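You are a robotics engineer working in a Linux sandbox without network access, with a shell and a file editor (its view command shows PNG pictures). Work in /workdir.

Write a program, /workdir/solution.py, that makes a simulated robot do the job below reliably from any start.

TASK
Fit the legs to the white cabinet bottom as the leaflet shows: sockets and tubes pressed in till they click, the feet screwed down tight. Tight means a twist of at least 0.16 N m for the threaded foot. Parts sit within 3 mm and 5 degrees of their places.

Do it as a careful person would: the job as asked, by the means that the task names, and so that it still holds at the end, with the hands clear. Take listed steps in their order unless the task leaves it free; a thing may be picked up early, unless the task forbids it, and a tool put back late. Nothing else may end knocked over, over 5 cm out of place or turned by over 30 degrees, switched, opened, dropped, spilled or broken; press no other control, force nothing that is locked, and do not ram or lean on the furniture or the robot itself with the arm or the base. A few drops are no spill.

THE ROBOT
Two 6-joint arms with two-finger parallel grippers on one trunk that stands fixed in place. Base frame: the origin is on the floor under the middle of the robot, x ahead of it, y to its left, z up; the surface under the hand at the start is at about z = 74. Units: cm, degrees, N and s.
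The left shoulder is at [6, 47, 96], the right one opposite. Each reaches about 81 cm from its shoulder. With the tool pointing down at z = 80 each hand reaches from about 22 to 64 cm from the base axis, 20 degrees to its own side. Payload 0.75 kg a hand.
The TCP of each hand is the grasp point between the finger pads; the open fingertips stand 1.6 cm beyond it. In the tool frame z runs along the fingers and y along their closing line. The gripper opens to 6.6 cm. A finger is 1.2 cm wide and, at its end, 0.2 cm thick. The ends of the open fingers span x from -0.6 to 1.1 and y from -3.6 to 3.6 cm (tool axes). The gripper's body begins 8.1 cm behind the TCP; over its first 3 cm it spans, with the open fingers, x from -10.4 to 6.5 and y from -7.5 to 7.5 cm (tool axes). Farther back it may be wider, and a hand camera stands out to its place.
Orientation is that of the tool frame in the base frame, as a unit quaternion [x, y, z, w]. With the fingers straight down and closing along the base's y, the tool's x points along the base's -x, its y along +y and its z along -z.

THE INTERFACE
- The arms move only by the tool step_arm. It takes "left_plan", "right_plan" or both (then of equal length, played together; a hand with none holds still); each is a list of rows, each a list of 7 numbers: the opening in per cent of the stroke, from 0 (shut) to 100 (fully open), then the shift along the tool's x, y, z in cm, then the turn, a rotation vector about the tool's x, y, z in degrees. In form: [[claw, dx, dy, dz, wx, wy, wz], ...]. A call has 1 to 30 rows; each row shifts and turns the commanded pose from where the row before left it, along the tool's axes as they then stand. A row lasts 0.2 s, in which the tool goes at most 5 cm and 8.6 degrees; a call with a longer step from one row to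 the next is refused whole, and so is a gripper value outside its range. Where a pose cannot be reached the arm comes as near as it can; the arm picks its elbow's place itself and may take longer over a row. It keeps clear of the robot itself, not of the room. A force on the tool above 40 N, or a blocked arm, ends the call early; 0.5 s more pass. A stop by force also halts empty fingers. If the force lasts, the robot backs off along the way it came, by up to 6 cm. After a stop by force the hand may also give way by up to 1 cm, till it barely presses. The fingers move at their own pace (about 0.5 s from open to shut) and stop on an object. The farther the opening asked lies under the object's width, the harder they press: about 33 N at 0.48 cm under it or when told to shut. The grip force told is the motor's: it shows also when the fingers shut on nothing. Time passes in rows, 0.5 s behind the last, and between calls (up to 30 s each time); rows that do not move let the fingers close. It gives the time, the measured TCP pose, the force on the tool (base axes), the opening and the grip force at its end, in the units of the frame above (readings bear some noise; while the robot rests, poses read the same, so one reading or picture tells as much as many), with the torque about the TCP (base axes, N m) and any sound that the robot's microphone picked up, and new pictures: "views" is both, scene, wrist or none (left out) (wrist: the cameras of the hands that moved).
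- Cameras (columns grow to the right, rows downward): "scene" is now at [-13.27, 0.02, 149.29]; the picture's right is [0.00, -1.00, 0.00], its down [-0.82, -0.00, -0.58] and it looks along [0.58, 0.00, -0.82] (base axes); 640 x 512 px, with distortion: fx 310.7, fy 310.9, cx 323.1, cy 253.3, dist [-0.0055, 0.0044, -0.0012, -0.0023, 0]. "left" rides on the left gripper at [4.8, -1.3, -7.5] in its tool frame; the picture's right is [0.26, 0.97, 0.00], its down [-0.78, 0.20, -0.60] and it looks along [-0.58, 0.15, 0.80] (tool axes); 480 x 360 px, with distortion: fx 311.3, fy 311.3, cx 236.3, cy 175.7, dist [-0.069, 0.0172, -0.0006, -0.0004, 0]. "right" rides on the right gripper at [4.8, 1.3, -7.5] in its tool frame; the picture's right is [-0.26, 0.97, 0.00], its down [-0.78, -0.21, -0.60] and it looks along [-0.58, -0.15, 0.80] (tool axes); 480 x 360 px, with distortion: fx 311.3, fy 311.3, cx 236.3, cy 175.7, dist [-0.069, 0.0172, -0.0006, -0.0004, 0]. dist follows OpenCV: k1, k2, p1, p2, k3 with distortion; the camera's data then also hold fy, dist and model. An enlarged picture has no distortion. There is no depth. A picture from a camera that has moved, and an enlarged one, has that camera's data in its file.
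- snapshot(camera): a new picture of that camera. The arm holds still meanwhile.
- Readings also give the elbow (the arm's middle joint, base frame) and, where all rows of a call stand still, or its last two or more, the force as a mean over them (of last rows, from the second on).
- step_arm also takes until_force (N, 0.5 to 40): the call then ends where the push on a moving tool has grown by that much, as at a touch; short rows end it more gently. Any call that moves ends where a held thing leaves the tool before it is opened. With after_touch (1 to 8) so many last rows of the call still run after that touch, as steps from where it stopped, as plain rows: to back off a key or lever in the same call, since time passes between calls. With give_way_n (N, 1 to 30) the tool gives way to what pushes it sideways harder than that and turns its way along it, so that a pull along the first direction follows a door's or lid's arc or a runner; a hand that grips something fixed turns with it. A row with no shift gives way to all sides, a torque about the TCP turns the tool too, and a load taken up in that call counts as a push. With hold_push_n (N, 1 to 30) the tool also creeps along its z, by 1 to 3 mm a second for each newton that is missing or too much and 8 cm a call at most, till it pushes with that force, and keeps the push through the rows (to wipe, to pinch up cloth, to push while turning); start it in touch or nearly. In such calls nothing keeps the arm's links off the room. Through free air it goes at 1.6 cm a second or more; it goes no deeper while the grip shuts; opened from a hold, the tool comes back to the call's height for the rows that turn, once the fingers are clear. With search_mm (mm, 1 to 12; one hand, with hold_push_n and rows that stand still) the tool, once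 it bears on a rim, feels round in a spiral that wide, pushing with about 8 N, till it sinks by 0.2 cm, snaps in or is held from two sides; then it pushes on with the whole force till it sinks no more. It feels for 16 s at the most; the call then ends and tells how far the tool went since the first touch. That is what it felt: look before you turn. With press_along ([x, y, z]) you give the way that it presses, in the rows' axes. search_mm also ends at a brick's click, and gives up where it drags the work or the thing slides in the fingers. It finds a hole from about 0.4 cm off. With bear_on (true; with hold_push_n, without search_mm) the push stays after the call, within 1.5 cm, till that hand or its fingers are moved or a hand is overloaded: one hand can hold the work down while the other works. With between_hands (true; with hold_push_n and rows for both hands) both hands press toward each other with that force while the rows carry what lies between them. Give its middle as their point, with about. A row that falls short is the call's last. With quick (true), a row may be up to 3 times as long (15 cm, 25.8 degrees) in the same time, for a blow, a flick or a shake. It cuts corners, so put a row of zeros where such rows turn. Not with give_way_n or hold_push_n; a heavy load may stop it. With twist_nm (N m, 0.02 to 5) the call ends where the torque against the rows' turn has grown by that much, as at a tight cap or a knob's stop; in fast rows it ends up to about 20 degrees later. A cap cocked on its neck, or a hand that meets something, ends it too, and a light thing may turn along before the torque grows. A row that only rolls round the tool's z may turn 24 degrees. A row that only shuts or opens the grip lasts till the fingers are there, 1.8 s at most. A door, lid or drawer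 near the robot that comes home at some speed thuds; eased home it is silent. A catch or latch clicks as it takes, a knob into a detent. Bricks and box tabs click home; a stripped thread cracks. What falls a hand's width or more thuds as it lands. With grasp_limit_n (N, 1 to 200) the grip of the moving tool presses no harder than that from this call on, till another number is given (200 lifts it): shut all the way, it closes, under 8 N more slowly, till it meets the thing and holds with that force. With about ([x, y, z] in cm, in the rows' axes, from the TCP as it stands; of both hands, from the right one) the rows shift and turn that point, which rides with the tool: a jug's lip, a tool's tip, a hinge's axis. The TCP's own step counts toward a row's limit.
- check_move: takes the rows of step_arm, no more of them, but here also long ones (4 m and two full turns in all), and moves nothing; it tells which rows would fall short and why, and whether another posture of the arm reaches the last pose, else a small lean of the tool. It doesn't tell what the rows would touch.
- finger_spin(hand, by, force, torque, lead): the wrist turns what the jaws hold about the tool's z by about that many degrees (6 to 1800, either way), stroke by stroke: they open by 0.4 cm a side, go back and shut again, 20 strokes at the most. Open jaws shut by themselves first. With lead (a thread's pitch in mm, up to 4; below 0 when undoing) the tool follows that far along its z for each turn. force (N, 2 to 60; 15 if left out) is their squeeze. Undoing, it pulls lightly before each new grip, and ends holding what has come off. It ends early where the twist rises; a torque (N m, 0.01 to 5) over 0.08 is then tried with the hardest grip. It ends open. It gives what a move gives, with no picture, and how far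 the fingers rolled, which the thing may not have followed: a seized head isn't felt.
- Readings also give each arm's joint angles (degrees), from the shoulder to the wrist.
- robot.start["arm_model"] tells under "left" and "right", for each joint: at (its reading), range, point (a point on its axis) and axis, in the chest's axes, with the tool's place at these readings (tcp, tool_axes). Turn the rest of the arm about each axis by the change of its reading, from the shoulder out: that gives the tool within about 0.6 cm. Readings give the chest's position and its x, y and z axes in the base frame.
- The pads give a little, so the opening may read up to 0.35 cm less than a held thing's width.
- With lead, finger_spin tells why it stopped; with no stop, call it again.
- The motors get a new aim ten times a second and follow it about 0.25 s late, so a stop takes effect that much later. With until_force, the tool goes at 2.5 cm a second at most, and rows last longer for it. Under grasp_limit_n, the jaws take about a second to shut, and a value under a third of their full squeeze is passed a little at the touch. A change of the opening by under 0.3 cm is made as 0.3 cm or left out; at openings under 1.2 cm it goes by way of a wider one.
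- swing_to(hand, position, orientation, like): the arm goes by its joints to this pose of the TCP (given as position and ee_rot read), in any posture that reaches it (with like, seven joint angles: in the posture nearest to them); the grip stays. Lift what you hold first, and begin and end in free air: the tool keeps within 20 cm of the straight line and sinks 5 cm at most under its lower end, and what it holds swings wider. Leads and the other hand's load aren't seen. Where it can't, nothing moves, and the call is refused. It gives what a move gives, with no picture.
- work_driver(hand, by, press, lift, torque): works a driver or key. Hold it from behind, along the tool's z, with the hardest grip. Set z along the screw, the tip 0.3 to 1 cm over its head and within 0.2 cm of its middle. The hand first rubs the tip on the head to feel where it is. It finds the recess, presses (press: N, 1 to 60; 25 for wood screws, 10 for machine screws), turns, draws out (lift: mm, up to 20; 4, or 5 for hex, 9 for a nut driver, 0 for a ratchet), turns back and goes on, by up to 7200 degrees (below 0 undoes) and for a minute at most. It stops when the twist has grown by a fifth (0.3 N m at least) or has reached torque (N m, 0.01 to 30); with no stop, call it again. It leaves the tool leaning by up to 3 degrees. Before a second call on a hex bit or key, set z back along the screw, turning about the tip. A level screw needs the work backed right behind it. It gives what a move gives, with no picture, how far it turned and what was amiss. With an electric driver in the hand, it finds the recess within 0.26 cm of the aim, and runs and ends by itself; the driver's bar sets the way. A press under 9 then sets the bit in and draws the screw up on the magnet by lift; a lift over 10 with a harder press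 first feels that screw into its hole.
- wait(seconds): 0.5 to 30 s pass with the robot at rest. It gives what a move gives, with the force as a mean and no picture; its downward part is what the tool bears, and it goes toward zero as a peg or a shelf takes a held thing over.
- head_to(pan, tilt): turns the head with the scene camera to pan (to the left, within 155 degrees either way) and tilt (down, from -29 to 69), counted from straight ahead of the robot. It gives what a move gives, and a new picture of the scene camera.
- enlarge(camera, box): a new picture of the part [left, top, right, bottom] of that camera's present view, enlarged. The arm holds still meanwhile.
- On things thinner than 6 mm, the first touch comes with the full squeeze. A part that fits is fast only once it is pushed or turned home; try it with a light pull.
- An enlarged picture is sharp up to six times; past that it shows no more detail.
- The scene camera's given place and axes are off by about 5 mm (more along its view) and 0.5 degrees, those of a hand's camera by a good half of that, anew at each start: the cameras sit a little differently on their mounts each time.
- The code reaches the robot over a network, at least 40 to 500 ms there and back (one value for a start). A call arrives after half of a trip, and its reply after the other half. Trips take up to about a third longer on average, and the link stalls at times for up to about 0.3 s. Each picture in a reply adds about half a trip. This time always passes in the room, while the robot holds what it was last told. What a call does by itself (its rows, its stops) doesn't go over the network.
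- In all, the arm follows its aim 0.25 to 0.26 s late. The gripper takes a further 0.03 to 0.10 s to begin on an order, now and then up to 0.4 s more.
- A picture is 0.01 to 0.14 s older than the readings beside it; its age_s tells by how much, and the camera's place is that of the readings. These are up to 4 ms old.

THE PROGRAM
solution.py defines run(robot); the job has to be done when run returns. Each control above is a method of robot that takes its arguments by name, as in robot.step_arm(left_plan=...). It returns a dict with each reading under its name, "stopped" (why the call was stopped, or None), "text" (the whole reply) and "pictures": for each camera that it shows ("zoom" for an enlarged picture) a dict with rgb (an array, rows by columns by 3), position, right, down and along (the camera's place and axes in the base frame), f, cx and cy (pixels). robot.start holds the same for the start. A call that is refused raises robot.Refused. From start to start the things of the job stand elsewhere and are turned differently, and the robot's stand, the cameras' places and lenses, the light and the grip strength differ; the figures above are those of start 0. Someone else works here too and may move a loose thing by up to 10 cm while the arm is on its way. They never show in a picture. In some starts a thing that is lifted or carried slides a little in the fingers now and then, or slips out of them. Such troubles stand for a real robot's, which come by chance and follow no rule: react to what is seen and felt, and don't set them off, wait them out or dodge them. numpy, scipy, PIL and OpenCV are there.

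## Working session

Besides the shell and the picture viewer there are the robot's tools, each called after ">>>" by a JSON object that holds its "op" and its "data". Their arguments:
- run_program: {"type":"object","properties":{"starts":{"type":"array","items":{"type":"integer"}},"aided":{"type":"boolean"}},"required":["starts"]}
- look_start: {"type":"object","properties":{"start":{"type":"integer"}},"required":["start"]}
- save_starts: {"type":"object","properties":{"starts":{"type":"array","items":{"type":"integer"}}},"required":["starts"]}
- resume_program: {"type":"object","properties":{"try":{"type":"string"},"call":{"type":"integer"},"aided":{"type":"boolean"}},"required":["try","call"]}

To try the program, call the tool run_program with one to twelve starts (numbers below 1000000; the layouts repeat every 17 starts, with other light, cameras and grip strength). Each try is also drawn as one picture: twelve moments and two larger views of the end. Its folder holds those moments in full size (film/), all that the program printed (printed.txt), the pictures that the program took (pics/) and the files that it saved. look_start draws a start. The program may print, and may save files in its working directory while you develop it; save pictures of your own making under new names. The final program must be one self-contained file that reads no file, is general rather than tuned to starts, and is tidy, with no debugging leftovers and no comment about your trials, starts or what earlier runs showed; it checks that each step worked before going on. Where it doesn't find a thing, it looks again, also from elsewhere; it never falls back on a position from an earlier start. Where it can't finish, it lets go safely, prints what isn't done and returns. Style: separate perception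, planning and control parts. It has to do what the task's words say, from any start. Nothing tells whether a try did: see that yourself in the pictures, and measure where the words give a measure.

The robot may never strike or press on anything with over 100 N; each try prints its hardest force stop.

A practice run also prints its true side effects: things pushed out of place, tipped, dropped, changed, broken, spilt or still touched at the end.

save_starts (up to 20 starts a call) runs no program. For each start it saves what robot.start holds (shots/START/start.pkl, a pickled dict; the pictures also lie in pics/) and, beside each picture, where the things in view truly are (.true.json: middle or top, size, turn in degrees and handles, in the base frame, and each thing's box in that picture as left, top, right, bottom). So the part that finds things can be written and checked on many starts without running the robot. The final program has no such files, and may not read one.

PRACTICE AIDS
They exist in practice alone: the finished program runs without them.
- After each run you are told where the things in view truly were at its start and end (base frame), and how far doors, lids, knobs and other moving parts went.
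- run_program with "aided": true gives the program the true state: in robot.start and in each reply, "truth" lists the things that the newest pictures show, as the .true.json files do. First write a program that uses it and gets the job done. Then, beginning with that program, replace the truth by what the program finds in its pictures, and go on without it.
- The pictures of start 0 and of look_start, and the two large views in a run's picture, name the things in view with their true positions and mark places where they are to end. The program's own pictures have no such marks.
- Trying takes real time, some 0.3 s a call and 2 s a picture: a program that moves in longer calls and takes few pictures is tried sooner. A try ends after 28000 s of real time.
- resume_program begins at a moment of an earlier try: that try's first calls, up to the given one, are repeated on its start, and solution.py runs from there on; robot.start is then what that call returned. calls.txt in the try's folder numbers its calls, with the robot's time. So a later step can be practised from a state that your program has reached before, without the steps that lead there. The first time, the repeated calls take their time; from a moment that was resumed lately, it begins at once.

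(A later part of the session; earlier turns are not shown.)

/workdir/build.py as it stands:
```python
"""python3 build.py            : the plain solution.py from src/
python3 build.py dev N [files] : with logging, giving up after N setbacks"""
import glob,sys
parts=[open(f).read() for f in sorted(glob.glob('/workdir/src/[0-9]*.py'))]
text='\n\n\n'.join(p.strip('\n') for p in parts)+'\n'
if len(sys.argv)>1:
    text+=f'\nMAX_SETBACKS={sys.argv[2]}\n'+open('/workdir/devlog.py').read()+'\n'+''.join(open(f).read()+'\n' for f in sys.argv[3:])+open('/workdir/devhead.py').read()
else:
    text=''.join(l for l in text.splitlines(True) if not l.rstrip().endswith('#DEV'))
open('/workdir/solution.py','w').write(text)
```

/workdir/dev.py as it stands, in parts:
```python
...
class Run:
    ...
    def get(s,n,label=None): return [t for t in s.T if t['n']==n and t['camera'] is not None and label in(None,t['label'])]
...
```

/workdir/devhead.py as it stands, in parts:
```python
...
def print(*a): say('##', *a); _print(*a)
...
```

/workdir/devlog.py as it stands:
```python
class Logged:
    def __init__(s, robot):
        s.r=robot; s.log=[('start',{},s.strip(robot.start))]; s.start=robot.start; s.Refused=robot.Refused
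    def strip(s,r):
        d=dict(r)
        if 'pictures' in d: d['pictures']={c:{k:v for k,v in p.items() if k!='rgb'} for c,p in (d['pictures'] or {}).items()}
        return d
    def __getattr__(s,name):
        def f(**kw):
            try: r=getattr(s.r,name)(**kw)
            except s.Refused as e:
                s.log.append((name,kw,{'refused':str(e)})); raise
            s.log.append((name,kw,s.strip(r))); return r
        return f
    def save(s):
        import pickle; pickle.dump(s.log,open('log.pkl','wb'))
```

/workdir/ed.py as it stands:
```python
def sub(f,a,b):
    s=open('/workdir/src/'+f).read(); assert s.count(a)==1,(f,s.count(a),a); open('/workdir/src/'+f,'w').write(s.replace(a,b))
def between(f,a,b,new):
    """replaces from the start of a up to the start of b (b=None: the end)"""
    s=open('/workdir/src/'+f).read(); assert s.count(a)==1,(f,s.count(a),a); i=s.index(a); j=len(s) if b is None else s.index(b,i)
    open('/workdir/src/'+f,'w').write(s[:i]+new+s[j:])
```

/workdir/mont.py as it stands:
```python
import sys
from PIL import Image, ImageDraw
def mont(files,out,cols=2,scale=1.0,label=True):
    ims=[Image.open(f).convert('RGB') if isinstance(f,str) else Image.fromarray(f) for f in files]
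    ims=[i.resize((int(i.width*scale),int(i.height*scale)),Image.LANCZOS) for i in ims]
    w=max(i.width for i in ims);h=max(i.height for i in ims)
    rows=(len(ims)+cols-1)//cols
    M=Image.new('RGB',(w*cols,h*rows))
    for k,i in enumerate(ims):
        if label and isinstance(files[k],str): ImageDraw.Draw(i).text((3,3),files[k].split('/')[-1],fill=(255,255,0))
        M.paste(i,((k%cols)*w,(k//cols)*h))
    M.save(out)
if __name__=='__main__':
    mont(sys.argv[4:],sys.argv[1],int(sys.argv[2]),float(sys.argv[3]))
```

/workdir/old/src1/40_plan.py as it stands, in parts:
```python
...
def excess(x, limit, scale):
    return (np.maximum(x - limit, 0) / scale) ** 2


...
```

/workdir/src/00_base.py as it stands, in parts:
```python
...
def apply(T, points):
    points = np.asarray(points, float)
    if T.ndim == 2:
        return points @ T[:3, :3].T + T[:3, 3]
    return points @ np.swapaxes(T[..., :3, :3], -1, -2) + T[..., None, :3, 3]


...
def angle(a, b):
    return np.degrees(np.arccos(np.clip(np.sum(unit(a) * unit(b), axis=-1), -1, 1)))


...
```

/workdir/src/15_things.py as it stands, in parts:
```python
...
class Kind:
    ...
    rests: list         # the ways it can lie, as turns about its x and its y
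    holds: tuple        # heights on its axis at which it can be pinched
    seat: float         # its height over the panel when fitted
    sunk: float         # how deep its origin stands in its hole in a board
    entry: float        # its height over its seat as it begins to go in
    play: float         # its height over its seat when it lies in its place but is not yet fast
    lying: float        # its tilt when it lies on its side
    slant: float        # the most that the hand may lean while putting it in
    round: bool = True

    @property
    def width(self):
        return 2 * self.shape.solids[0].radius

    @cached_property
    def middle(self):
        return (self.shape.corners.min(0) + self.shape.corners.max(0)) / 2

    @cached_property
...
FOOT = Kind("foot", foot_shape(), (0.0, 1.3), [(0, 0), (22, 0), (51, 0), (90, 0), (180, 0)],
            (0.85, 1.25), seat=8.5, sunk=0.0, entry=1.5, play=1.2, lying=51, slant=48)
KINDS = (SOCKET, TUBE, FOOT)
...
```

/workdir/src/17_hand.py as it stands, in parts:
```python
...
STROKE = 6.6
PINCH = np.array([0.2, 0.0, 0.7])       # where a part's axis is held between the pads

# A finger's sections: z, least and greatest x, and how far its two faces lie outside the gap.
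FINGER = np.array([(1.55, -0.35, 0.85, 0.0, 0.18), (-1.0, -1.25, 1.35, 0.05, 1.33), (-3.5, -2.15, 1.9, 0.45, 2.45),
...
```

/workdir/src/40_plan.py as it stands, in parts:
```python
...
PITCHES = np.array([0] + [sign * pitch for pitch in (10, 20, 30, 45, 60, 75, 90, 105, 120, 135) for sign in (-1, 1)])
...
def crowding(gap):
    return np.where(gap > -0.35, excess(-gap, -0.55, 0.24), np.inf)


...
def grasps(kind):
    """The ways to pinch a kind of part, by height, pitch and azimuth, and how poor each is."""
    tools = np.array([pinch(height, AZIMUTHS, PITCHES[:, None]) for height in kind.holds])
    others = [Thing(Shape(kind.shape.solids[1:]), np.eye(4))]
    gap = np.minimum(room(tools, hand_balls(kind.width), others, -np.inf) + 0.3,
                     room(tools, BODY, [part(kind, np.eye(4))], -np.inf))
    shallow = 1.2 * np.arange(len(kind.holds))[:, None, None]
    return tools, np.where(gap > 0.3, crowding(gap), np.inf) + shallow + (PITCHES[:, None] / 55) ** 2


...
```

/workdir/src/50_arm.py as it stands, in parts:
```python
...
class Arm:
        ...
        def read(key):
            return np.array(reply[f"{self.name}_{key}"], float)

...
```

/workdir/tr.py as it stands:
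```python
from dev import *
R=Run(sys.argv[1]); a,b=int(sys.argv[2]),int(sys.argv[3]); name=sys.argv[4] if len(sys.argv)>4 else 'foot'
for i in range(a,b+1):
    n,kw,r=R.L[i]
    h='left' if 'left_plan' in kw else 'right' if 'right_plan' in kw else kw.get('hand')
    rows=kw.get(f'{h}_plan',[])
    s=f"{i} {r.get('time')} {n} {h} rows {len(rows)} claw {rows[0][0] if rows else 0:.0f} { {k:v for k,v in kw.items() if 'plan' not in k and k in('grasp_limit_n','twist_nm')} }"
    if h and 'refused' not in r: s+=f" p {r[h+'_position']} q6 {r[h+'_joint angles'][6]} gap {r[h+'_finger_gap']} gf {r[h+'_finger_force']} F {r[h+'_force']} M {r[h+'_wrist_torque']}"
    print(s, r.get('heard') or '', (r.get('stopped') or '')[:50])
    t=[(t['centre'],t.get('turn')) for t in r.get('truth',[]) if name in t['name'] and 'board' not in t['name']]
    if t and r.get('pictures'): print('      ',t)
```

```bash
cd /workdir; cat > e1.py <<'EOF'
from ed import *
sub('40_plan.py','''    return tools, np.where(gap > 0.3, crowding(gap), np.inf) + shallow + (PITCHES[:, None] / 55) ** 2
''','''    view = angle(apply(tools, [LENS])[..., 0, :] - kind.middle, UP)
    end_on = excess(-view, -kind.oblique, 7).clip(max=3.5)
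    return tools, np.where(gap > 0.3, crowding(gap), np.inf) + shallow + end_on + (PITCHES[:, None] / 55) ** 2
''')
sub('17_hand.py','''PINCH = np.array([0.2, 0.0, 0.7])       # where a part's axis is held between the pads
''','''PINCH = np.array([0.2, 0.0, 0.7])       # where a part's axis is held between the pads
LENS = np.array([4.8, 1.3, -7.5])       # where the camera sits, on one side or the other
''')
sub('15_things.py','''    round: bool = True
''','''    round: bool = True
    oblique: float = 0.0    # how far off its axis a camera has to be to tell its tilt
''')
sub('15_things.py','lying=51, slant=48)','lying=51, slant=48, oblique=25)')
EOF
python3 e1.py; export OMP_NUM_THREADS=1 OPENBLAS_NUM_THREADS=1; timeout 570 python3 t2.py 2>&1 | tr -s ' ' | sed -E 's/^([0-9]+ [0-9]+ [A-Z]+).* ([^ ]*v[0-9]+[^ ]*\[[^ ]* [^ ]*v[^ ]* [^ ]*v[^ ]* S.*)/\1 \2/' | cut -c1-200
```

```text
0 10 OK r8v33Upl1v43[310,0] r2v31[310,0] r4v41[310,0] S <[9. 0. 0.] home [-1. 0. 0.]> r0v33[310,0] 
1 16 OK r7v63[310,0] r2v31[310,0] r2v31[305,0] S <[ 8. -3. -8.] home [-1. 0. 0.]> r0v32[310,0] 
3 16 OK r3v32[310,0] r10v54Upl0v33[310,0] r11v18[310,0] S <[5. 0. 0.] home [-1. 0. 0.]> r0v33[310,0] 
4 13 OK r3v53[305,0] r2v31[310,0] r9v61[310,0] S <[8. 0. 0.] home [-1. 0. 0.]> r2v42[310,0] 
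5 25 OK r2v53[95,16] r9v53Upl1v43[115,8] r11v41Upl1v43[305,0] S <[ 9. -3. 0.] home [-1. 0. 0.]> r0v33[310,0] 
2 66 OK r8v64[115,8] r11v32Ur1v43[305,0] r10v33Ul2v43[310,0] S <[ 9. -4.5 0. ] home [-1. 0. 0.]> r41v94Lpl17v79Upl4v51[310,0] 
6 12 OK r11v7[55,25] r3v41[185,8] r2v31[300,0] S <[ 5. 3. -8.] home [-1. 0. 0.]> r0v33[305,0] 
7 8 OK r5v51[305,0] r7v63[310,0] r12v78Upr0v32[310,0] S <[ 8. -4.5 -8. ] home [-1. 0. 0.]> r1v43[310,0] 
9 9 OK r2v53[310,0] r2v43[310,0] r5v51[310,0] S <[ 9. -4.5 0. ] home [-1. 0. 0.]> r2v43[310,0] 
8 13 OK r1v32[310,0] r9v31Upl0v33[300,0] r11v19[305,0] S <[9. 0. 0.] home [-1. 0. 0.]> r0v32[310,0] 
11 13 OK r2v32[310,0] r11v18[300,0] r19v94Upl1v43[310,0] S <[9. 0. 0.] home [-1. 0. 0.]> r3v54[310,0] 
12 12 OK r5v51[100,16] r11v18[305,0] r13v93Lpr6v51[310,0] S <[8. 0. 0.] home [-1. 0. 0.]> r0v32[310,0] 
10 29 OK r9v63[80,25] r11v40Upl1v43[310,0] r3nv32[310,0] S <[7. 1.5 8. ] home [-1. 0. 0.]> r7v63[310,0] 
14 11 OK r6v64[305,0] r1v43[310,0] r11v19[310,0] S <[ 8. -3. 0.] home [-1. 0. 0.]> r0v33[310,0] 
13 16 OK r2v53[115,8] r9v31Upl0v33[300,0] r9v31Upl0v33[305,0] S <[ 7. 1.5 -8. ] home [-1. 0. 0.]> r1v42[310,0] 
15 15 OK r6v64[130,8] r2v32[310,0] r3v54[305,0] S <[ 8. -4.5 -8. ] home [-1. 0. 0.]> r0v33[310,0] 
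16 16 OK r3v42[135,16] r10v40Upl0v33[310,0] r10v40Upl0v33[310,0] S <[12. -1.5 0. ] home [-1. 0. 0.]> r12v19[310,0] 
```

```bash
cd /workdir; python3 build.py dev 12 && python3 -c "import ast;ast.parse(open('solution.py').read())"
```

```text
(no output)
```

>>> {"op": "run_program", "data": {"starts": [29,24,57,27], "aided": true}}

```text
start 29: the program ran to its end; ended at 2128 s after 1010 calls; force stops 0; side effects: none; picture: runs/028_start29/film.png
truly, at the start (base frame, cm): drilled cabinet bottom middle [50.0, -10.1, 74.9], turned -91.0 degrees; leg socket middle [61.2, 34.4, 76.6], turned -78.0 degrees; leg socket middle [60.8, 8.0, 75.8], turned 180.0 degrees; leg socket middle [49.7, 35.0, 75.8], turned -169.0 degrees; leg socket middle [35.6, 25.4, 75.8], turned 89.0 degrees; leg tube middle [50.9, 7.9, 75.8], turned -6.0 degrees; leg tube middle [57.9, -55.3, 75.8], turned -177.0 degrees; leg tube middle [59.5, 16.5, 78.9], turned -90.0 degrees; leg tube middle [64.4, -52.9, 75.8], turned -155.0 degrees; threaded foot middle [50.5, -35.9, 76.6], turned -90.0 degrees; threaded foot middle [67.0, -44.8, 75.8], turned -97.0 degrees; threaded foot middle [44.1, -54.6, 75.5], turned -97.0 degrees; threaded foot middle [51.9, -28.0, 75.8], turned -106.0 degrees; foot board middle [51.0, -41.0, 75.3], turned -90.0 degrees; socket board middle [51.0, 21.0, 75.3], turned -90.0 degrees
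truly, at the end (base frame, cm): drilled cabinet bottom middle [47.8, -9.3, 74.9], turned -87.0 degrees; leg socket middle [39.6, -0.7, 76.6], turned -87.0 degrees; leg socket middle [40.5, -18.7, 76.6], turned 93.0 degrees; leg socket middle [56.1, -17.9, 76.6], turned 93.0 degrees; leg socket middle [55.1, 0.0, 76.6], turned -87.0 degrees; leg tube middle [55.1, 0.0, 80.3], turned -177.0 degrees; leg tube middle [40.5, -18.7, 80.3], turned 149.0 degrees; leg tube middle [39.6, -0.7, 80.3], turned -122.0 degrees; leg tube middle [56.1, -17.9, 80.3], turned -49.0 degrees; threaded foot middle [55.1, 0.0, 84.3], turned 149.0 degrees; threaded foot middle [39.6, -0.7, 84.3], turned 34.0 degrees; threaded foot middle [40.5, -18.7, 84.3], turned -55.0 degrees; threaded foot middle [56.1, -17.9, 84.3], turned -113.0 degrees; foot board middle [51.0, -41.0, 75.3], turned -90.0 degrees
socket 1 is fast
socket 2 is fast
socket 3 is fast
socket 4 is fast
tube 1 is fast
tube 2 is fast
tube 3 is fast
tube 4 is fast
the panel is not where it was seen
foot 1 is fast
foot 2 is fast
foot 3 is fast
foot 4 is fast
all four legs are fitted
real 7217 sim 2126.4

start 24: the program ran to its end; ended at 1983 s after 944 calls; force stops 0; side effects: none; picture: runs/028_start24/film.png
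truly, at the start (base frame, cm): drilled cabinet bottom middle [46.0, -10.0, 74.9], turned -90.0 degrees; leg socket middle [51.0, 35.3, 75.8], turned 153.0 degrees; leg socket middle [45.5, 15.9, 77.4], turned -90.0 degrees; leg socket middle [36.5, 34.7, 75.8], turned -23.0 degrees; leg socket middle [34.3, 7.3, 76.0], turned 12.0 degrees; leg tube middle [47.7, 8.0, 75.8], turned 170.0 degrees; leg tube middle [49.8, -28.3, 75.8], turned -166.0 degrees; leg tube middle [54.5, 16.5, 78.9], turned -90.0 degrees; leg tube middle [48.0, -53.6, 75.8], turned -2.0 degrees; threaded foot middle [36.0, -54.7, 75.5], turned -144.0 degrees; threaded foot middle [59.6, -28.2, 75.8], turned -120.0 degrees; threaded foot middle [37.0, -35.9, 76.6], turned -90.0 degrees; threaded foot middle [61.9, -49.6, 75.8], turned 9.0 degrees; foot board middle [46.0, -41.0, 75.3], turned -90.0 degrees; socket board middle [46.0, 21.0, 75.3], turned -90.0 degrees
truly, at the end (base frame, cm): drilled cabinet bottom middle [43.8, -9.1, 74.9], turned -85.0 degrees; leg socket middle [35.2, -0.8, 76.6], turned 95.0 degrees; leg socket middle [50.7, 0.6, 76.6], turned -85.0 degrees; leg socket middle [52.4, -17.3, 76.6], turned -85.0 degrees; leg socket middle [36.9, -18.7, 76.6], turned -85.0 degrees; leg tube middle [50.7, 0.6, 80.3], turned 60.0 degrees; leg tube middle [35.2, -0.8, 80.3], turned -47.0 degrees; leg tube middle [52.4, -17.3, 80.3], turned -135.0 degrees; leg tube middle [36.9, -18.7, 80.3], turned 27.0 degrees; threaded foot middle [36.9, -18.7, 84.3], turned -83.0 degrees; threaded foot middle [52.4, -17.3, 84.3], turned -87.0 degrees; threaded foot middle [50.7, 0.6, 84.3], turned -175.0 degrees; threaded foot middle [35.2, -0.8, 84.3], turned 151.0 degrees; foot board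 middle [46.0, -41.0, 75.3], turned -90.0 degrees
socket 1 is fast
the socket's place was not found
socket 2 is fast
socket 3 is fast
socket 4 is fast
tube 1 is fast
tube 2 is fast
the tube slipped out of the right hand
tube 3 is fast
tube 4 is fast
foot 1 is fast
foot 2 is fast
foot 3 is fast
foot 4 is fast
all four legs are fitted
real 6754 sim 1981.8

start 57: the program ran to its end; ended at 1085 s after 631 calls; force stops 0; side effects: none; picture: runs/028_start57/film.png
truly, at the start (base frame, cm): drilled cabinet bottom middle [54.4, -9.8, 74.9], turned -4.0 degrees; leg socket middle [58.6, 41.9, 76.3], turned 1.0 degrees; leg socket middle [60.6, 12.3, 75.8], turned 4.0 degrees; leg socket middle [44.4, 38.8, 75.8], turned 1.0 degrees; leg socket middle [67.7, 11.4, 75.8], turned 137.0 degrees; leg tube middle [46.2, 13.3, 75.9], turned -70.0 degrees; leg tube middle [59.8, -48.9, 75.8], turned -9.0 degrees; leg tube middle [64.5, 21.5, 78.9], turned -90.0 degrees; leg tube middle [64.5, -40.5, 78.9], turned -90.0 degrees; threaded foot middle [55.5, -30.9, 76.6], turned -90.0 degrees; threaded foot middle [55.5, -41.1, 76.6], turned -90.0 degrees; threaded foot middle [43.0, -48.6, 75.5], turned 65.0 degrees; threaded foot middle [47.0, -41.1, 76.6], turned -90.0 degrees; foot board middle [56.0, -36.0, 75.3], turned -90.0 degrees
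truly, at the end (base frame, cm): drilled cabinet bottom middle [48.3, -11.8, 74.9], turned 0.0 degrees; leg socket middle [57.2, -19.6, 76.6], turned 0.0 degrees; leg socket middle [57.3, -4.0, 76.6], turned -1.0 degrees; leg socket middle [39.3, -4.0, 76.6], turned 180.0 degrees; leg socket middle [39.2, -19.6, 76.6], turned 180.0 degrees; leg tube middle [39.2, -19.6, 80.3], turned -1.0 degrees; leg tube middle [39.3, -4.0, 80.3], turned 115.0 degrees; leg tube middle [57.2, -19.6, 80.3], turned -146.0 degrees; leg tube middle [57.3, -4.0, 80.3], turned -79.0 degrees; threaded foot middle [55.5, -30.9, 76.6], turned -90.0 degrees; threaded foot middle [55.5, -41.1, 76.6], turned -90.0 degrees; threaded foot middle [43.0, -48.6, 75.5], turned 65.0 degrees; threaded foot middle [57.3, -4.0, 85.5], turned -154.0 degrees; foot board middle [56.0, -36.0, 75.3], turned -90.0 degrees
socket 1 is fast
socket 2 is fast
socket 3 is fast
socket 4 is fast
tube 1 is fast
tube 2 is fast
tube 3 is fast
tube 4 is fast
the panel is not where it was seen
the panel is not where it was seen
the panel is not where it was seen
the panel is not where it was seen
the panel is not where it was seen
the panel is not where it was seen
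the panel is not where it was seen
the panel is not where it was seen
the panel is not where it was seen
not done: 4 x foot
real 3486 sim 1085.1

start 27: the program ran to its end; ended at 2032 s after 1027 calls; force stops 0; side effects: none; picture: runs/028_start27/film.png
truly, at the start (base frame, cm): drilled cabinet bottom middle [51.3, 5.6, 74.9], turned 15.0 degrees; leg socket middle [59.2, 49.4, 75.8], turned -173.0 degrees; leg socket middle [49.7, 31.1, 77.4], turned -88.0 degrees; leg socket middle [37.8, 44.2, 77.4], turned 53.0 degrees; leg socket middle [41.2, 30.8, 77.4], turned -88.0 degrees; leg tube middle [50.8, 48.6, 75.8], turned -82.0 degrees; leg tube middle [61.8, -15.0, 75.9], turned 82.0 degrees; leg tube middle [61.9, 24.5, 75.8], turned -76.0 degrees; leg tube middle [44.3, -13.0, 75.8], turned 10.0 degrees; threaded foot middle [44.1, -39.9, 75.5], turned -179.0 degrees; threaded foot middle [50.4, -40.1, 75.8], turned 102.0 degrees; threaded foot middle [36.7, -38.3, 75.8], turned 180.0 degrees; threaded foot middle [42.9, -32.1, 76.6], turned -93.0 degrees; foot board middle [52.1, -27.5, 75.3], turned -93.0 degrees; socket board middle [50.0, 36.3, 75.3], turned -88.0 degrees
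truly, at the end (base frame, cm): drilled cabinet bottom middle [39.0, 10.1, 74.9], turned 1.0 degrees; leg socket middle [47.8, 18.1, 76.6], turned -179.0 degrees; leg socket middle [30.2, 2.1, 76.6], turned -179.0 degrees; leg socket middle [48.1, 2.6, 76.6], turned -178.0 degrees; leg socket middle [29.8, 17.7, 76.6], turned -179.0 degrees; leg tube middle [30.2, 2.1, 80.3], turned 31.0 degrees; leg tube middle [29.8, 17.7, 80.3], turned 8.0 degrees; leg tube middle [47.8, 18.1, 80.3], turned 78.0 degrees; leg tube middle [48.1, 2.6, 80.3], turned -149.0 degrees; threaded foot middle [30.2, 2.1, 84.3], turned -123.0 degrees; threaded foot middle [29.8, 17.7, 84.3], turned 146.0 degrees; threaded foot middle [48.1, 2.6, 84.3], turned 12.0 degrees; threaded foot middle [47.8, 18.1, 84.3], turned -41.0 degrees; socket board middle [50.0, 36.2, 75.3], turned -87.0 degrees
socket 1 is fast
socket 2 is fast
socket 3 is fast
socket 4 is fast
the tube slipped out of the right hand
tube 1 is fast
tube 2 is fast
tube 3 is fast
tube 4 is fast
foot 1 is fast
the foot is not in its place
foot 2 is fast
the foot did not go in
foot 3 is fast
foot 4 is fast
all four legs are fitted
real 6787 sim 2031.6
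```

```bash
cd /workdir; grep -n -E "goal|slide|##" runs/028_start27/dev.txt | cut -c1-150; grep -n "foot 3 is fast" -A22 runs/028_start27/dev.txt | cut -c1-150
```

```text
44:  79    190 ## socket 1 is fast
45:  79    190    goal [-8.  -1.5  0.  -0.  -0.  -8. ]
46:  80    192    slide [ 0.64  0.4  -0.06 -0.07 -0.28  0.98] F [13.5 -7.7 -3.6]
48:  83    195    slide [ 0.74  0.38 -0.11  0.24 -0.55  1.35] F [10.6 -7.3 -3.3]
50:  86    198    slide [ 0.65  0.28 -0.15  0.17 -0.43  1.02] F [ 9.3 -7.4 -6.5]
52:  88    200    goal [-1.45  4.58 -0.05  0.17 -0.05 -6.71]
53:  89    202    slide [-0.06 -0.45 -0.01  0.05 -0.11 -0.68] F [  6.9 -11.5  -5. ]
55:  92    205    slide [-0.19 -0.48 -0.02 -0.11  0.18 -1.09] F [  6.9 -10.5  -6.7]
86: 133    266 ## socket 2 is fast
111: 167    320 ## socket 3 is fast
137: 201    369 ## socket 4 is fast
146: 218    401 ## the tube slipped out of the right hand
180: 283    517 ## tube 1 is fast
219: 350    623 ## tube 2 is fast
266: 430    753 ## tube 3 is fast
317: 525    915 ## tube 4 is fast
397: 660   1178 ## foot 1 is fast
457: 760   1420 ## the foot is not in its place
509: 849   1646 ## foot 2 is fast
536: 903   1778 ## the foot did not go in
548: 934   1830 ## foot 3 is fast
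600:1022   2027 ## foot 4 is fast
602:1027   2032 ## all four legs are fitted
603:1027   2032 ## real 6787 sim 2031.6
548: 934   1830 ## foot 3 is fast
549- 939   1835    slab 1.85 moved [-0.05 -0.02  0.01 -0.02 -0.02 -0.02]
550- 942   1835    slab 1.85 moved [-0.  0.  0.  0.  0. -0.]
551- 945   1835    slab 1.85 moved [ 0. -0.  0.  0.  0. -0.]
552- 948   1835    slab 1.85 moved [-0. -0.  0.  0.  0.  0.]
553- 948   1835 foot at [58.    9.95 75.5 ] tilt 0 to (-9.0, 7.8) by left cost 2.6
554- 950   1873    part 0.66 at [57.97  9.96 75.54] tilt 0 off [-0.02  0.01  0.04]
555- 950   1873    pick cost 2.6 lean 20 roll [0. 0. 0.] opening 6.6
556- 952   1877    at grasp [-0.18  0.07  0.13  0.13  0.06 -0.15] F [-12.5   8.5   3.2]
557- 955   1881    held 0.74 gap 4.83 moved [-0.09 -0.    0.14  0.36 -0.02 -0.33]
558- 958   1886    held 0.71 gap 4.83 moved [-0.01  0.    0.01  0.09 -0.19 -0.09]
559- 958   1886    panel 0.75 moved [ 0.05  0.07  0.    0.06 -0.03 -0.07]
560- 958   1886    place (-9.0, 7.8) cost 1.9
561- 961   1889    held 0.69 gap 4.83 moved [ 0.   -0.   -0.    0.08 -0.   -0.07]
562- 961   1889    panel 0.81 moved [-0.03 -0.06 -0.    0.05  0.05  0.07]
563- 962   1890      down [-0.04  0.05  2.29] bias [ 0.02 -0.03 -0.04]
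564- 963   1891      down [ 0.   -0.01  1.92] bias [ 0.02 -0.02 -0.06]
565- 964   1892      down [-0.03 -0.05  1.64] bias [ 0.04  0.01 -0.04]
566- 964   1892    near [-0.03 -0.05  1.64]
567- 965   1893    probe [-0.07 -0.01  1.13] F [-1.   2.9 10.5]
568- 965   1893    in [-0.07 -0.01  1.13] F [-1.   2.9 10.5]
569- 966   1894    panel 0.76 moved [-0.06 -0.03 -0.02  0.04  0.01  0.03]
570- 974   1908    panel 0.79 moved [ 0.01  0.03  0.01 -0.04 -0.04  0.08]
```

```bash
cd /workdir; grep -n "tube 4 is fast" -A75 runs/028_start57/dev.txt | cut -c1-150
```

```text
301: 499    826 ## tube 4 is fast
302- 503    832    panel 0.80 moved [ 0.    0.03 -0.03  0.05  0.01 -0.02]
303- 503    832    height 0.72 miss [-0.01  0.01 -0.05] tilt 0.3 upright True
304- 508    839    slab 1.74 moved [-0.02  0.04 -0.03 -0.07  0.1   0.02]
305- 508    839 foot at [ 47.05 -41.38  76.7 ] tilt 0 to (-9.0, -7.8) by right cost 11.1
306- 511    851    part 0.63 at [ 47.08 -41.35  76.7 ] tilt 0 off [0.03 0.03 0.  ]
307- 511    851    pick cost 11.1 lean 30 roll [0. 0. 0.] opening 6.6
308- 513    855    at grasp [-0.02  0.01  0.05 -0.07  0.1   0.1 ] F [ 2.3 -0.7  3.2]
309- 516    858    held 0.61 gap 4.82 moved [-0.05 -0.01 -0.01  0.19 -0.03  0.28]
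310- 520    866    held 0.62 gap 4.82 moved [-0.01  0.03  0.05 -0.32  1.28 -0.47]
311- 520    866    panel 0.75 moved [ 0.05 -0.03  0.03 -0.07  0.03  0.07]
312- 520    866    place (-9.0, -7.8) cost 3.7
313- 523    869    held 0.63 gap 4.82 moved [-0.    0.   -0.01 -0.21 -0.49 -0.29]
314- 523    869    panel 0.75 moved [-0.05  0.   -0.   -0.    0.    0.03]
315- 524    870      down [-0.09 -0.06  2.11] bias [0.06 0.04 0.06]
316- 525    871      down [0.16 0.1  1.72] bias [-0.04 -0.02  0.1 ]
317- 526    872      down [ 0.05 -0.01  1.71] bias [-0.07 -0.02  0.04]
318- 527    873      down [ 0.01 -0.07  1.54] bias [-0.07  0.02  0.06]
319- 527    873    near [ 0.01 -0.07  1.54]
320- 528    874    probe [-0.02  0.02  1.15] F [15.8 11.1  0. ]
321- 528    874    in [-0.02  0.02  1.15] F [15.8 11.1  0. ]
322- 529    874    panel 0.76 moved [-0.03  0.03  0.    0.   -0.    0.08]
323- 537    889 ## the panel is not where it was seen
324- 542    895    slab 1.74 moved [-0.03  0.03 -0.04  0.07 -0.03 -0.04]
325- 545    906 ## the panel is not where it was seen
326- 550    913    slab 1.74 moved [-0. -0.  0.  0.  0. -0.]
327- 553    924 ## the panel is not where it was seen
328- 558    931    slab 1.74 moved [0. 0. 0. 0. 0. 0.]
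329- 562    946    panel 0.82 moved [ 0.02 -0.04 -0.03 -0.   -0.11  0.09]
330- 562    946    height 0.73 miss [-0.03  0.01 -0.03] tilt 0.4 upright True
331- 564    949    at grasp [ 0.01  0.03 -0.02 -0.04  0.05 -0.06] F [1.9 2.2 2.9]
332- 565    950    goal [-1.03  0.03  0.01  0.01  0.11 -8.09]
333- 566    951    slide [ 0.16 -0.1  -0.03 -0.11 -0.25  1.92] F [ -8.9 -14.1  -1.7]
334- 568    953    panel 0.79 moved [-0.01 -0.    0.   -0.21 -0.16  1.49]
335- 568    953    goal [-0.67 -0.45 -0.05  0.22  0.26 -3.53]
336- 569    954    slide [ 0.13  0.01  0.02 -0.03 -0.41  2.38] F [ 9.1  8.6 -1.2]
337- 571    956    panel 0.79 moved [-0.04 -0.    0.02  0.03 -0.03  0.28]
338- 579    968    slab 1.84 moved [-0.05  0.05 -0.07  0.19  0.29 -0.04]
339- 583    981 ## the panel is not where it was seen
340- 588    988    slab 1.84 moved [ 0. -0.  0.  0.  0.  0.]
341- 591   1000 ## the panel is not where it was seen
342- 596   1006    slab 1.84 moved [ 0. -0.  0.  0.  0.  0.]
343- 599   1018 ## the panel is not where it was seen
344- 604   1024    slab 1.84 moved [-0.  0.  0.  0.  0. -0.]
345- 607   1024    slab 1.84 moved [-0.  0.  0.  0.  0.  0.]
346- 610   1042 ## the panel is not where it was seen
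347- 615   1048    slab 1.84 moved [-0. -0.  0.  0.  0. -0.]
348- 618   1061 ## the panel is not where it was seen
349- 623   1067    slab 1.84 moved [0. 0. 0. 0. 0. 0.]
350- 626   1079 ## the panel is not where it was seen
351- 631   1085    slab 1.84 moved [-0. -0.  0.  0.  0. -0.]
352- 631   1085 ## not done: 4 x foot
353- 631   1085 ## real 3486 sim 1085.1
```

```bash
cd /workdir; sed -n 440,548p runs/028_start27/dev.txt | grep -v -E " turn [0-9]" | cut -c1-150
```

```text
 737   1351    panel 0.81 moved [ 0.03 -0.   -0.01  0.02  0.01 -0.1 ]
 737   1351    height 0.68 miss [-0.02 -0.01  0.53] tilt 0.5 upright True
 743   1368    stroke 305 total 915
 748   1380    panel 0.81 moved [ 0.03  0.01  0.01  0.02 -0.01 -0.05]
 748   1380    height 0.69 miss [-0.03  0.    0.18] tilt 0.4 upright True
 753   1400    ! None stopped in row 16 (left hand): the held thing left the tool; the commanded pose is now the measured one
 753   1400    stroke 290 total 1205
 758   1413    panel 0.52 moved [-0.64  0.19  0.04  0.01 -0.01  1.84]
 758   1413    height 0.28 miss [-0.02 -0.08 -0.48] tilt 1.8 upright True
 759   1414    part 0.39 at [48.74 18.33 85.3 ] tilt 22 off [-0.82 -0.67 -0.53]
 760   1420 ## the foot is not in its place
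 765   1425    slab 1.85 moved [-1.66 -0.15 -0.04 -0.01 -0.05  0.35]
 768   1425    slab 1.86 moved [-0. -0.  0.  0.  0.  0.]
 771   1425    slab 1.86 moved [ 0.  0.  0.  0.  0. -0.]
 774   1425    slab 1.86 moved [ 0. -0.  0.  0.  0.  0.]
 774   1425 foot at [ 44.69 -39.49  75.51] tilt 1 to (-9.0, -7.8) by right cost 3.1
 776   1481    part 0.66 at [ 44.71 -39.48  75.63] tilt 1 off [0.02 0.02 0.12]
 776   1481    pick cost 2.6 lean 9 roll [0. 0. 0.] opening 5.8
 778   1485    at grasp [-0.07 -0.04  0.05  0.07 -0.07  0.13] F [ 2.  -0.3  4.3]
 781   1488    held 0.65 gap 4.83 moved [-0.03  0.01  0.07 -0.75 -0.57  0.33]
 784   1495    held 0.62 gap 4.79 moved [ 0.08  0.01 -0.04  0.15  0.13 -0.07]
 784   1495    panel 0.79 moved [ 0.01 -0.05 -0.01  0.   -0.02 -0.02]
 784   1495    place (-9.0, -7.8) cost 0.4
 787   1498    held 0.60 gap 4.79 moved [ 0.   -0.    0.01 -0.02  0.22  0.01]
 787   1498    panel 0.75 moved [-0.    0.03  0.03 -0.02  0.01 -0.06]
 788   1499      down [-0.03 -0.01  2.18] bias [0.02 0.01 0.03]
 789   1500      down [ 0.05 -0.1   1.96] bias [-0.01  0.07 -0.05]
 790   1501      down [0.14 0.04 1.94] bias [-0.1   0.05 -0.14]
 791   1502      down [ 0.   -0.05  1.46] bias [-0.1   0.08  0.01]
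 791   1502    near [ 0.   -0.05  1.46]
 792   1503    probe [ 0.02 -0.02  1.17] F [ -9.6 -19.2   3.3]
 792   1503    in [ 0.02 -0.02  1.17] F [ -9.6 -19.2   3.3]
 793   1504    panel 0.74 moved [ 0.    0.   -0.01  0.01  0.01  0.05]
 801   1522    panel 0.78 moved [ 0.01  0.    0.04 -0.11 -0.05  0.01]
 801   1522    height 0.65 miss [-0.01  0.01  1.12] tilt 5.0 upright True
 807   1540    stroke 305 total 305
 812   1552    panel 0.78 moved [-0.02 -0.02 -0.    0.04  0.02 -0.03]
 812   1552    height 0.69 miss [-0.01 -0.01  0.81] tilt 0.6 upright True
 818   1569    stroke 305 total 610
 823   1581    panel 0.78 moved [-0.04 -0.03 -0.01  0.01  0.02 -0.1 ]
 823   1581    height 0.69 miss [-0.01  0.    0.48] tilt 0.3 upright True
 829   1601    stroke 305 total 915
 834   1613    panel 0.78 moved [-0.04  0.03 -0.    0.03  0.03 -0.11]
 834   1613    height 0.67 miss [-0.01  0.01  0.14] tilt 0.3 upright True
 838   1628    stroke 200 total 1115
 842   1637    panel 0.74 moved [-0.11 -0.06  0.07  0.28 -0.02 -0.7 ]
 842   1637    height 0.60 miss [0.03 0.14 0.02] tilt 1.7 upright True
 845   1641    tighten gone 0.18 torque [0.25 0.58 0.36] F [ 7.4 -9.7 10.2] moved [0.   0.01 0.  ]
 849   1646 ## foot 2 is fast
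 854   1652    slab 1.84 moved [-0.06  0.23 -0.14 -0.24  0.01  0.01]
 857   1652    slab 1.85 moved [-0.  0.  0.  0.  0. -0.]
 860   1652    slab 1.85 moved [ 0. -0.  0.  0.  0.  0.]
 863   1652    slab 1.85 moved [-0.  0.  0.  0.  0.  0.]
 863   1652 foot at [ 50.96 -39.6   75.87] tilt 51 to (9.0, 7.8) by right cost 11.0
 865   1709    part 0.69 at [ 50.99 -39.65  75.93] tilt 52 off [ 0.04 -0.05  0.06]
 865   1709    pick cost 11.0 lean 32 roll [0. 0. 0.] opening 6.6
 867   1712    at grasp [-0.08 -0.1   0.03  0.12 -0.17  0.18] F [ 1.9 -1.8  3.3]
 870   1716    held 0.72 gap 4.79 moved [ 0.1   0.01  0.08 -0.08 -0.47  0.07]
 870   1716    place [40.  -8.  75.5] cost 10.0
 874   1723    held 0.71 gap 4.79 moved [-0.01 -0.    0.01 -0.01 -0.2   0.01]
 876   1726    put [ 0.02  0.26  0.02  0.51 -0.33 -0.16] F [-6.  -6.1  5.9]
 884   1735    slab 1.85 moved [ 0. -0.  0.  0.  0.  0.]
 884   1735 foot at [40.07 -7.72 75.5 ] tilt 0 to (9.0, 7.8) by left cost 2.6
 887   1755    part 0.72 at [40.07 -7.71 75.54] tilt 0 off [-0.    0.01  0.04]
 887   1755    pick cost 2.8 lean 20 roll [0. 0. 0.] opening 6.6
 889   1759    at grasp [ 0.08 -0.01 -0.04  0.07 -0.15 -0.1 ] F [-8.6 14.3  2.9]
 892   1762    held 0.69 gap 4.87 moved [ 0.08  0.01 -0.06  0.02  0.18 -0.02]
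 896   1769    held 0.72 gap 4.87 moved [ 0.   -0.    0.01  0.03  0.11 -0.03]
 896   1769    panel 0.72 moved [-0.03 -0.02 -0.02  0.07 -0.02  0.18]
 896   1769    place (9.0, 7.8) cost 2.1
 899   1772    held 0.73 gap 4.87 moved [ 0.01  0.   -0.01 -0.04  0.12  0.04]
 899   1772    panel 0.57 moved [-0.58 -0.18 -0.05  0.54 -0.19  2.35]
 900   1774      down [0.52 0.14 3.07] bias [-0.15 -0.08 -0.15]
 901   1775      down [0.47 0.13 3.06] bias [-0.3  -0.16 -0.3 ]
 902   1777      down [0.46 0.08 3.05] bias [-0.45 -0.21 -0.45]
 903   1778 ## the foot did not go in
 907   1784    held 0.72 gap 4.87 moved [ 0.    0.    0.01  0.01  1.07 -0.01]
 909   1786    put [-0.05 -0.04  0.02  0.04  0.39  0.05] F [-13.4   8.3   8.4]
 917   1796    slab 1.85 moved [ 0.25  0.58  0.18 -0.62  0.2  -2.53]
 920   1811    panel 0.82 moved [ 0.01  0.02 -0.02 -0.03  0.   -0.05]
 920   1811    height 0.67 miss [ 0.01 -0.04  0.07] tilt 0.8 upright True
 923   1817    ! None stopped in row 3 (left hand): the torque grew by the amount asked; the commanded pose is now the measured one
 923   1817    stroke 5 total 40
 927   1821    panel 0.81 moved [ 0.12 -0.11  0.01  0.05  0.02 -0.51]
 927   1821    height 0.67 miss [-0.01 -0.01  0.03] tilt 0.5 upright True
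 930   1825    tighten gone 0.23 torque [-0.03  0.14  0.39] F [ 2.2 -1.3  5.8] moved [-0.01 -0.01  0.01]
 934   1830 ## foot 3 is fast
```

```bash
cd /workdir; sed -n 440,452p runs/028_start27/dev.txt | cut -c1-170; python3 tr.py 28:27 749 758 xx | cut -c1-230; cat > e4.py <<'EOF'
from dev import *
from collections import defaultdict
for a in sys.argv[1:]:
    R=Run(a); t=0; S=defaultdict(lambda:[0,0.,0.])
    for i,(n,kw,r) in enumerate(R.L):
        if 'time' not in r: S[n][0]+=1; continue
        rows=len(kw.get('left_plan',kw.get('right_plan',[]))); key=n+('_look' if kw.get('views') else '_twist' if 'twist_nm' in kw else '')
        dt=r['time']-t; t=r['time']; base=0.2*rows+0.5 if n=='step_arm' else 0.9
        S[key][0]+=1; S[key][1]+=min(base,dt); S[key][2]+=max(dt-base,0)
    print(a,t,{k:np.round(v).tolist() for k,v in S.items()})
EOF
python3 e4.py 28:27 28:29 28:24 25:24 25:30
```

```text
 737   1351    panel 0.81 moved [ 0.03 -0.   -0.01  0.02  0.01 -0.1 ]
 737   1351    height 0.68 miss [-0.02 -0.01  0.53] tilt 0.5 upright True
 740   1359    turn 0 miss [-0.11 -0.03 -0.12  0.03  0.23  0.2 ] torque [0.13 0.25 0.08] F [-5.   2.1  2.8]
 741   1363    turn 20 miss [ 0.05  0.1  -0.12  0.28 -0.03  0.34] torque [0.2  0.25 0.05] F [12.4 -7.7  5.6]
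 742   1367    turn 40 miss [ 0.1   0.01 -0.11 -0.2  -0.47  0.23] torque [ 0.05 -0.3   0.05] F [10.8 -5.7 -6.9]
 743   1368    turn 60 miss [-0.03  0.    0.13  0.01 -0.    0.36] torque [-0.05 -0.22  0.06] F [-9.2  5.9 -7.4]
 743   1368    stroke 305 total 915
 748   1380    panel 0.81 moved [ 0.03  0.01  0.01  0.02 -0.01 -0.05]
 748   1380    height 0.69 miss [-0.03  0.    0.18] tilt 0.4 upright True
 751   1389    turn 0 miss [-0.05  0.04 -0.18 -0.    0.35  0.5 ] torque [-0.03 -0.21  0.05] F [-12.    7.2  -1.5]
 752   1395    turn 20 miss [-0.   -0.05 -0.27 -0.01  0.02  0.38] torque [0.04 0.01 0.19] F [10.1 -6.2 -0.9]
 753   1400    ! None stopped in row 16 (left hand): the held thing left the tool; the commanded pose is now the measured one
 753   1400    turn 40 miss [ 0.27  0.26 -0.06  0.06 -0.52  7.72] torque [0.14 0.03 0.01] F [ 0.5  0.4 -0.4]
749 1381.4 step_arm left rows 2 claw 100 {} p [49.75, 18.28, 86.02] q6 149.6 gap 6.54 gf 0.1 F [2.2, -0.9, 3.9] M [0.1, 0.28, -0.03]  
750 1384.3 step_arm left rows 6 claw 0 {'grasp_limit_n': 9} p [49.7, 18.24, 85.89] q6 149.9 gap 4.93 gf 6.1 F [-3.7, 2.7, 4.5] M [-0.08, -0.1, 0.02]  
751 1389.1 step_arm left rows 17 claw 0 {'twist_nm': 0.2} p [49.96, 18.13, 85.83] q6 50.1 gap 4.93 gf 5.7 F [-12.0, 7.2, -1.5] M [-0.03, -0.21, 0.05]  
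752 1395.0 step_arm left rows 18 claw 0 {'twist_nm': 0.2} p [49.84, 17.79, 85.66] q6 -49.5 gap 4.87 gf 7.0 F [10.1, -6.2, -0.9] M [0.04, 0.01, 0.19]  
753 1400.5 step_arm left rows 17 claw 0 {'twist_nm': 0.2} p [49.88, 18.32, 85.88] q6 -142.4 gap 3.04 gf 6.7 F [0.5, 0.4, -0.4] M [0.14, 0.03, 0.01]  stopped in row 16 (left hand): the held thing left
754 1401.9 step_arm left rows 3 claw 100 {'grasp_limit_n': 200} p [49.9, 18.33, 85.88] q6 -142.3 gap 6.61 gf 0.0 F [-4.1, 3.6, -0.5] M [-0.05, -0.24, 0.02]  
755 1408.4 step_arm left rows 30 claw 100 {} p [49.99, 17.96, 87.91] q6 72.7 gap 6.61 gf 0.1 F [14.0, -9.0, -1.5] M [0.09, 0.25, 0.02]  
756 1411.0 step_arm left rows 10 claw 100 {} p [49.95, 18.09, 87.96] q6 149.8 gap 6.61 gf 0.0 F [9.7, -5.8, -3.5] M [0.03, -0.09, -0.04]  
757 1411.8 swing_to left rows 0 claw 0 {} p [49.94, 18.08, 87.97] q6 149.9 gap 6.61 gf 0.0 F [-3.5, 2.8, -2.2] M [-0.1, -0.2, 0.07]  
758 1412.6 step_arm left rows 1 claw 100 {} p [49.95, 18.08, 87.98] q6 149.9 gap 6.61 gf 0.1 F [-3.5, 1.6, -2.4] M [-0.1, -0.23, -0.01]  
28:27 2031.6 {'start': [1.0, 0.0, 0.0], 'step_arm': [671.0, 1263.0, 519.0], 'swing_to': [75.0, 59.0, 0.0], 'head_to': [1.0, 1.0, 0.0], 'enlarge': [105.0, 0.0, 0.0], 'step_arm_look': [156.0, 109.0, 12.0], 'step_arm_twist': [19.0, 56.0, 12.0]}
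28:29 2126.4 {'start': [1.0, 0.0, 0.0], 'step_arm': [675.0, 1254.0, 578.0], 'swing_to': [78.0, 70.0, 7.0], 'head_to': [1.0, 1.0, 1.0], 'enlarge': [84.0, 0.0, 0.0], 'step_arm_look': [158.0, 111.0, 43.0], 'step_arm_twist': [14.0, 49.0, 13.0]}
28:24 1981.8 {'start': [1.0, 0.0, 0.0], 'step_arm': [630.0, 1209.0, 522.0], 'swing_to': [66.0, 59.0, 3.0], 'head_to': [1.0, 1.0, 0.0], 'enlarge': [84.0, 0.0, 0.0], 'step_arm_look': [150.0, 105.0, 29.0], 'step_arm_twist': [13.0, 44.0, 10.0]}
25:24 1988.3 {'start': [1.0, 0.0, 0.0], 'step_arm': [620.0, 1211.0, 569.0], 'swing_to': [30.0, 27.0, 0.0], 'head_to': [1.0, 1.0, 0.0], 'enlarge': [78.0, 0.0, 0.0], 'step_arm_look': [142.0, 99.0, 29.0], 'step_arm_twist': [13.0, 46.0, 6.0]}
25:30 1419.0 {'start': [1.0, 0.0, 0.0], 'step_arm': [550.0, 1029.0, 209.0], 'swing_to': [26.0, 21.0, 0.0], 'head_to': [1.0, 1.0, 0.0], 'enlarge': [57.0, 0.0, 0.0], 'step_arm_look': [130.0, 91.0, 13.0], 'step_arm_twist': [15.0, 47.0, 8.0]}
```

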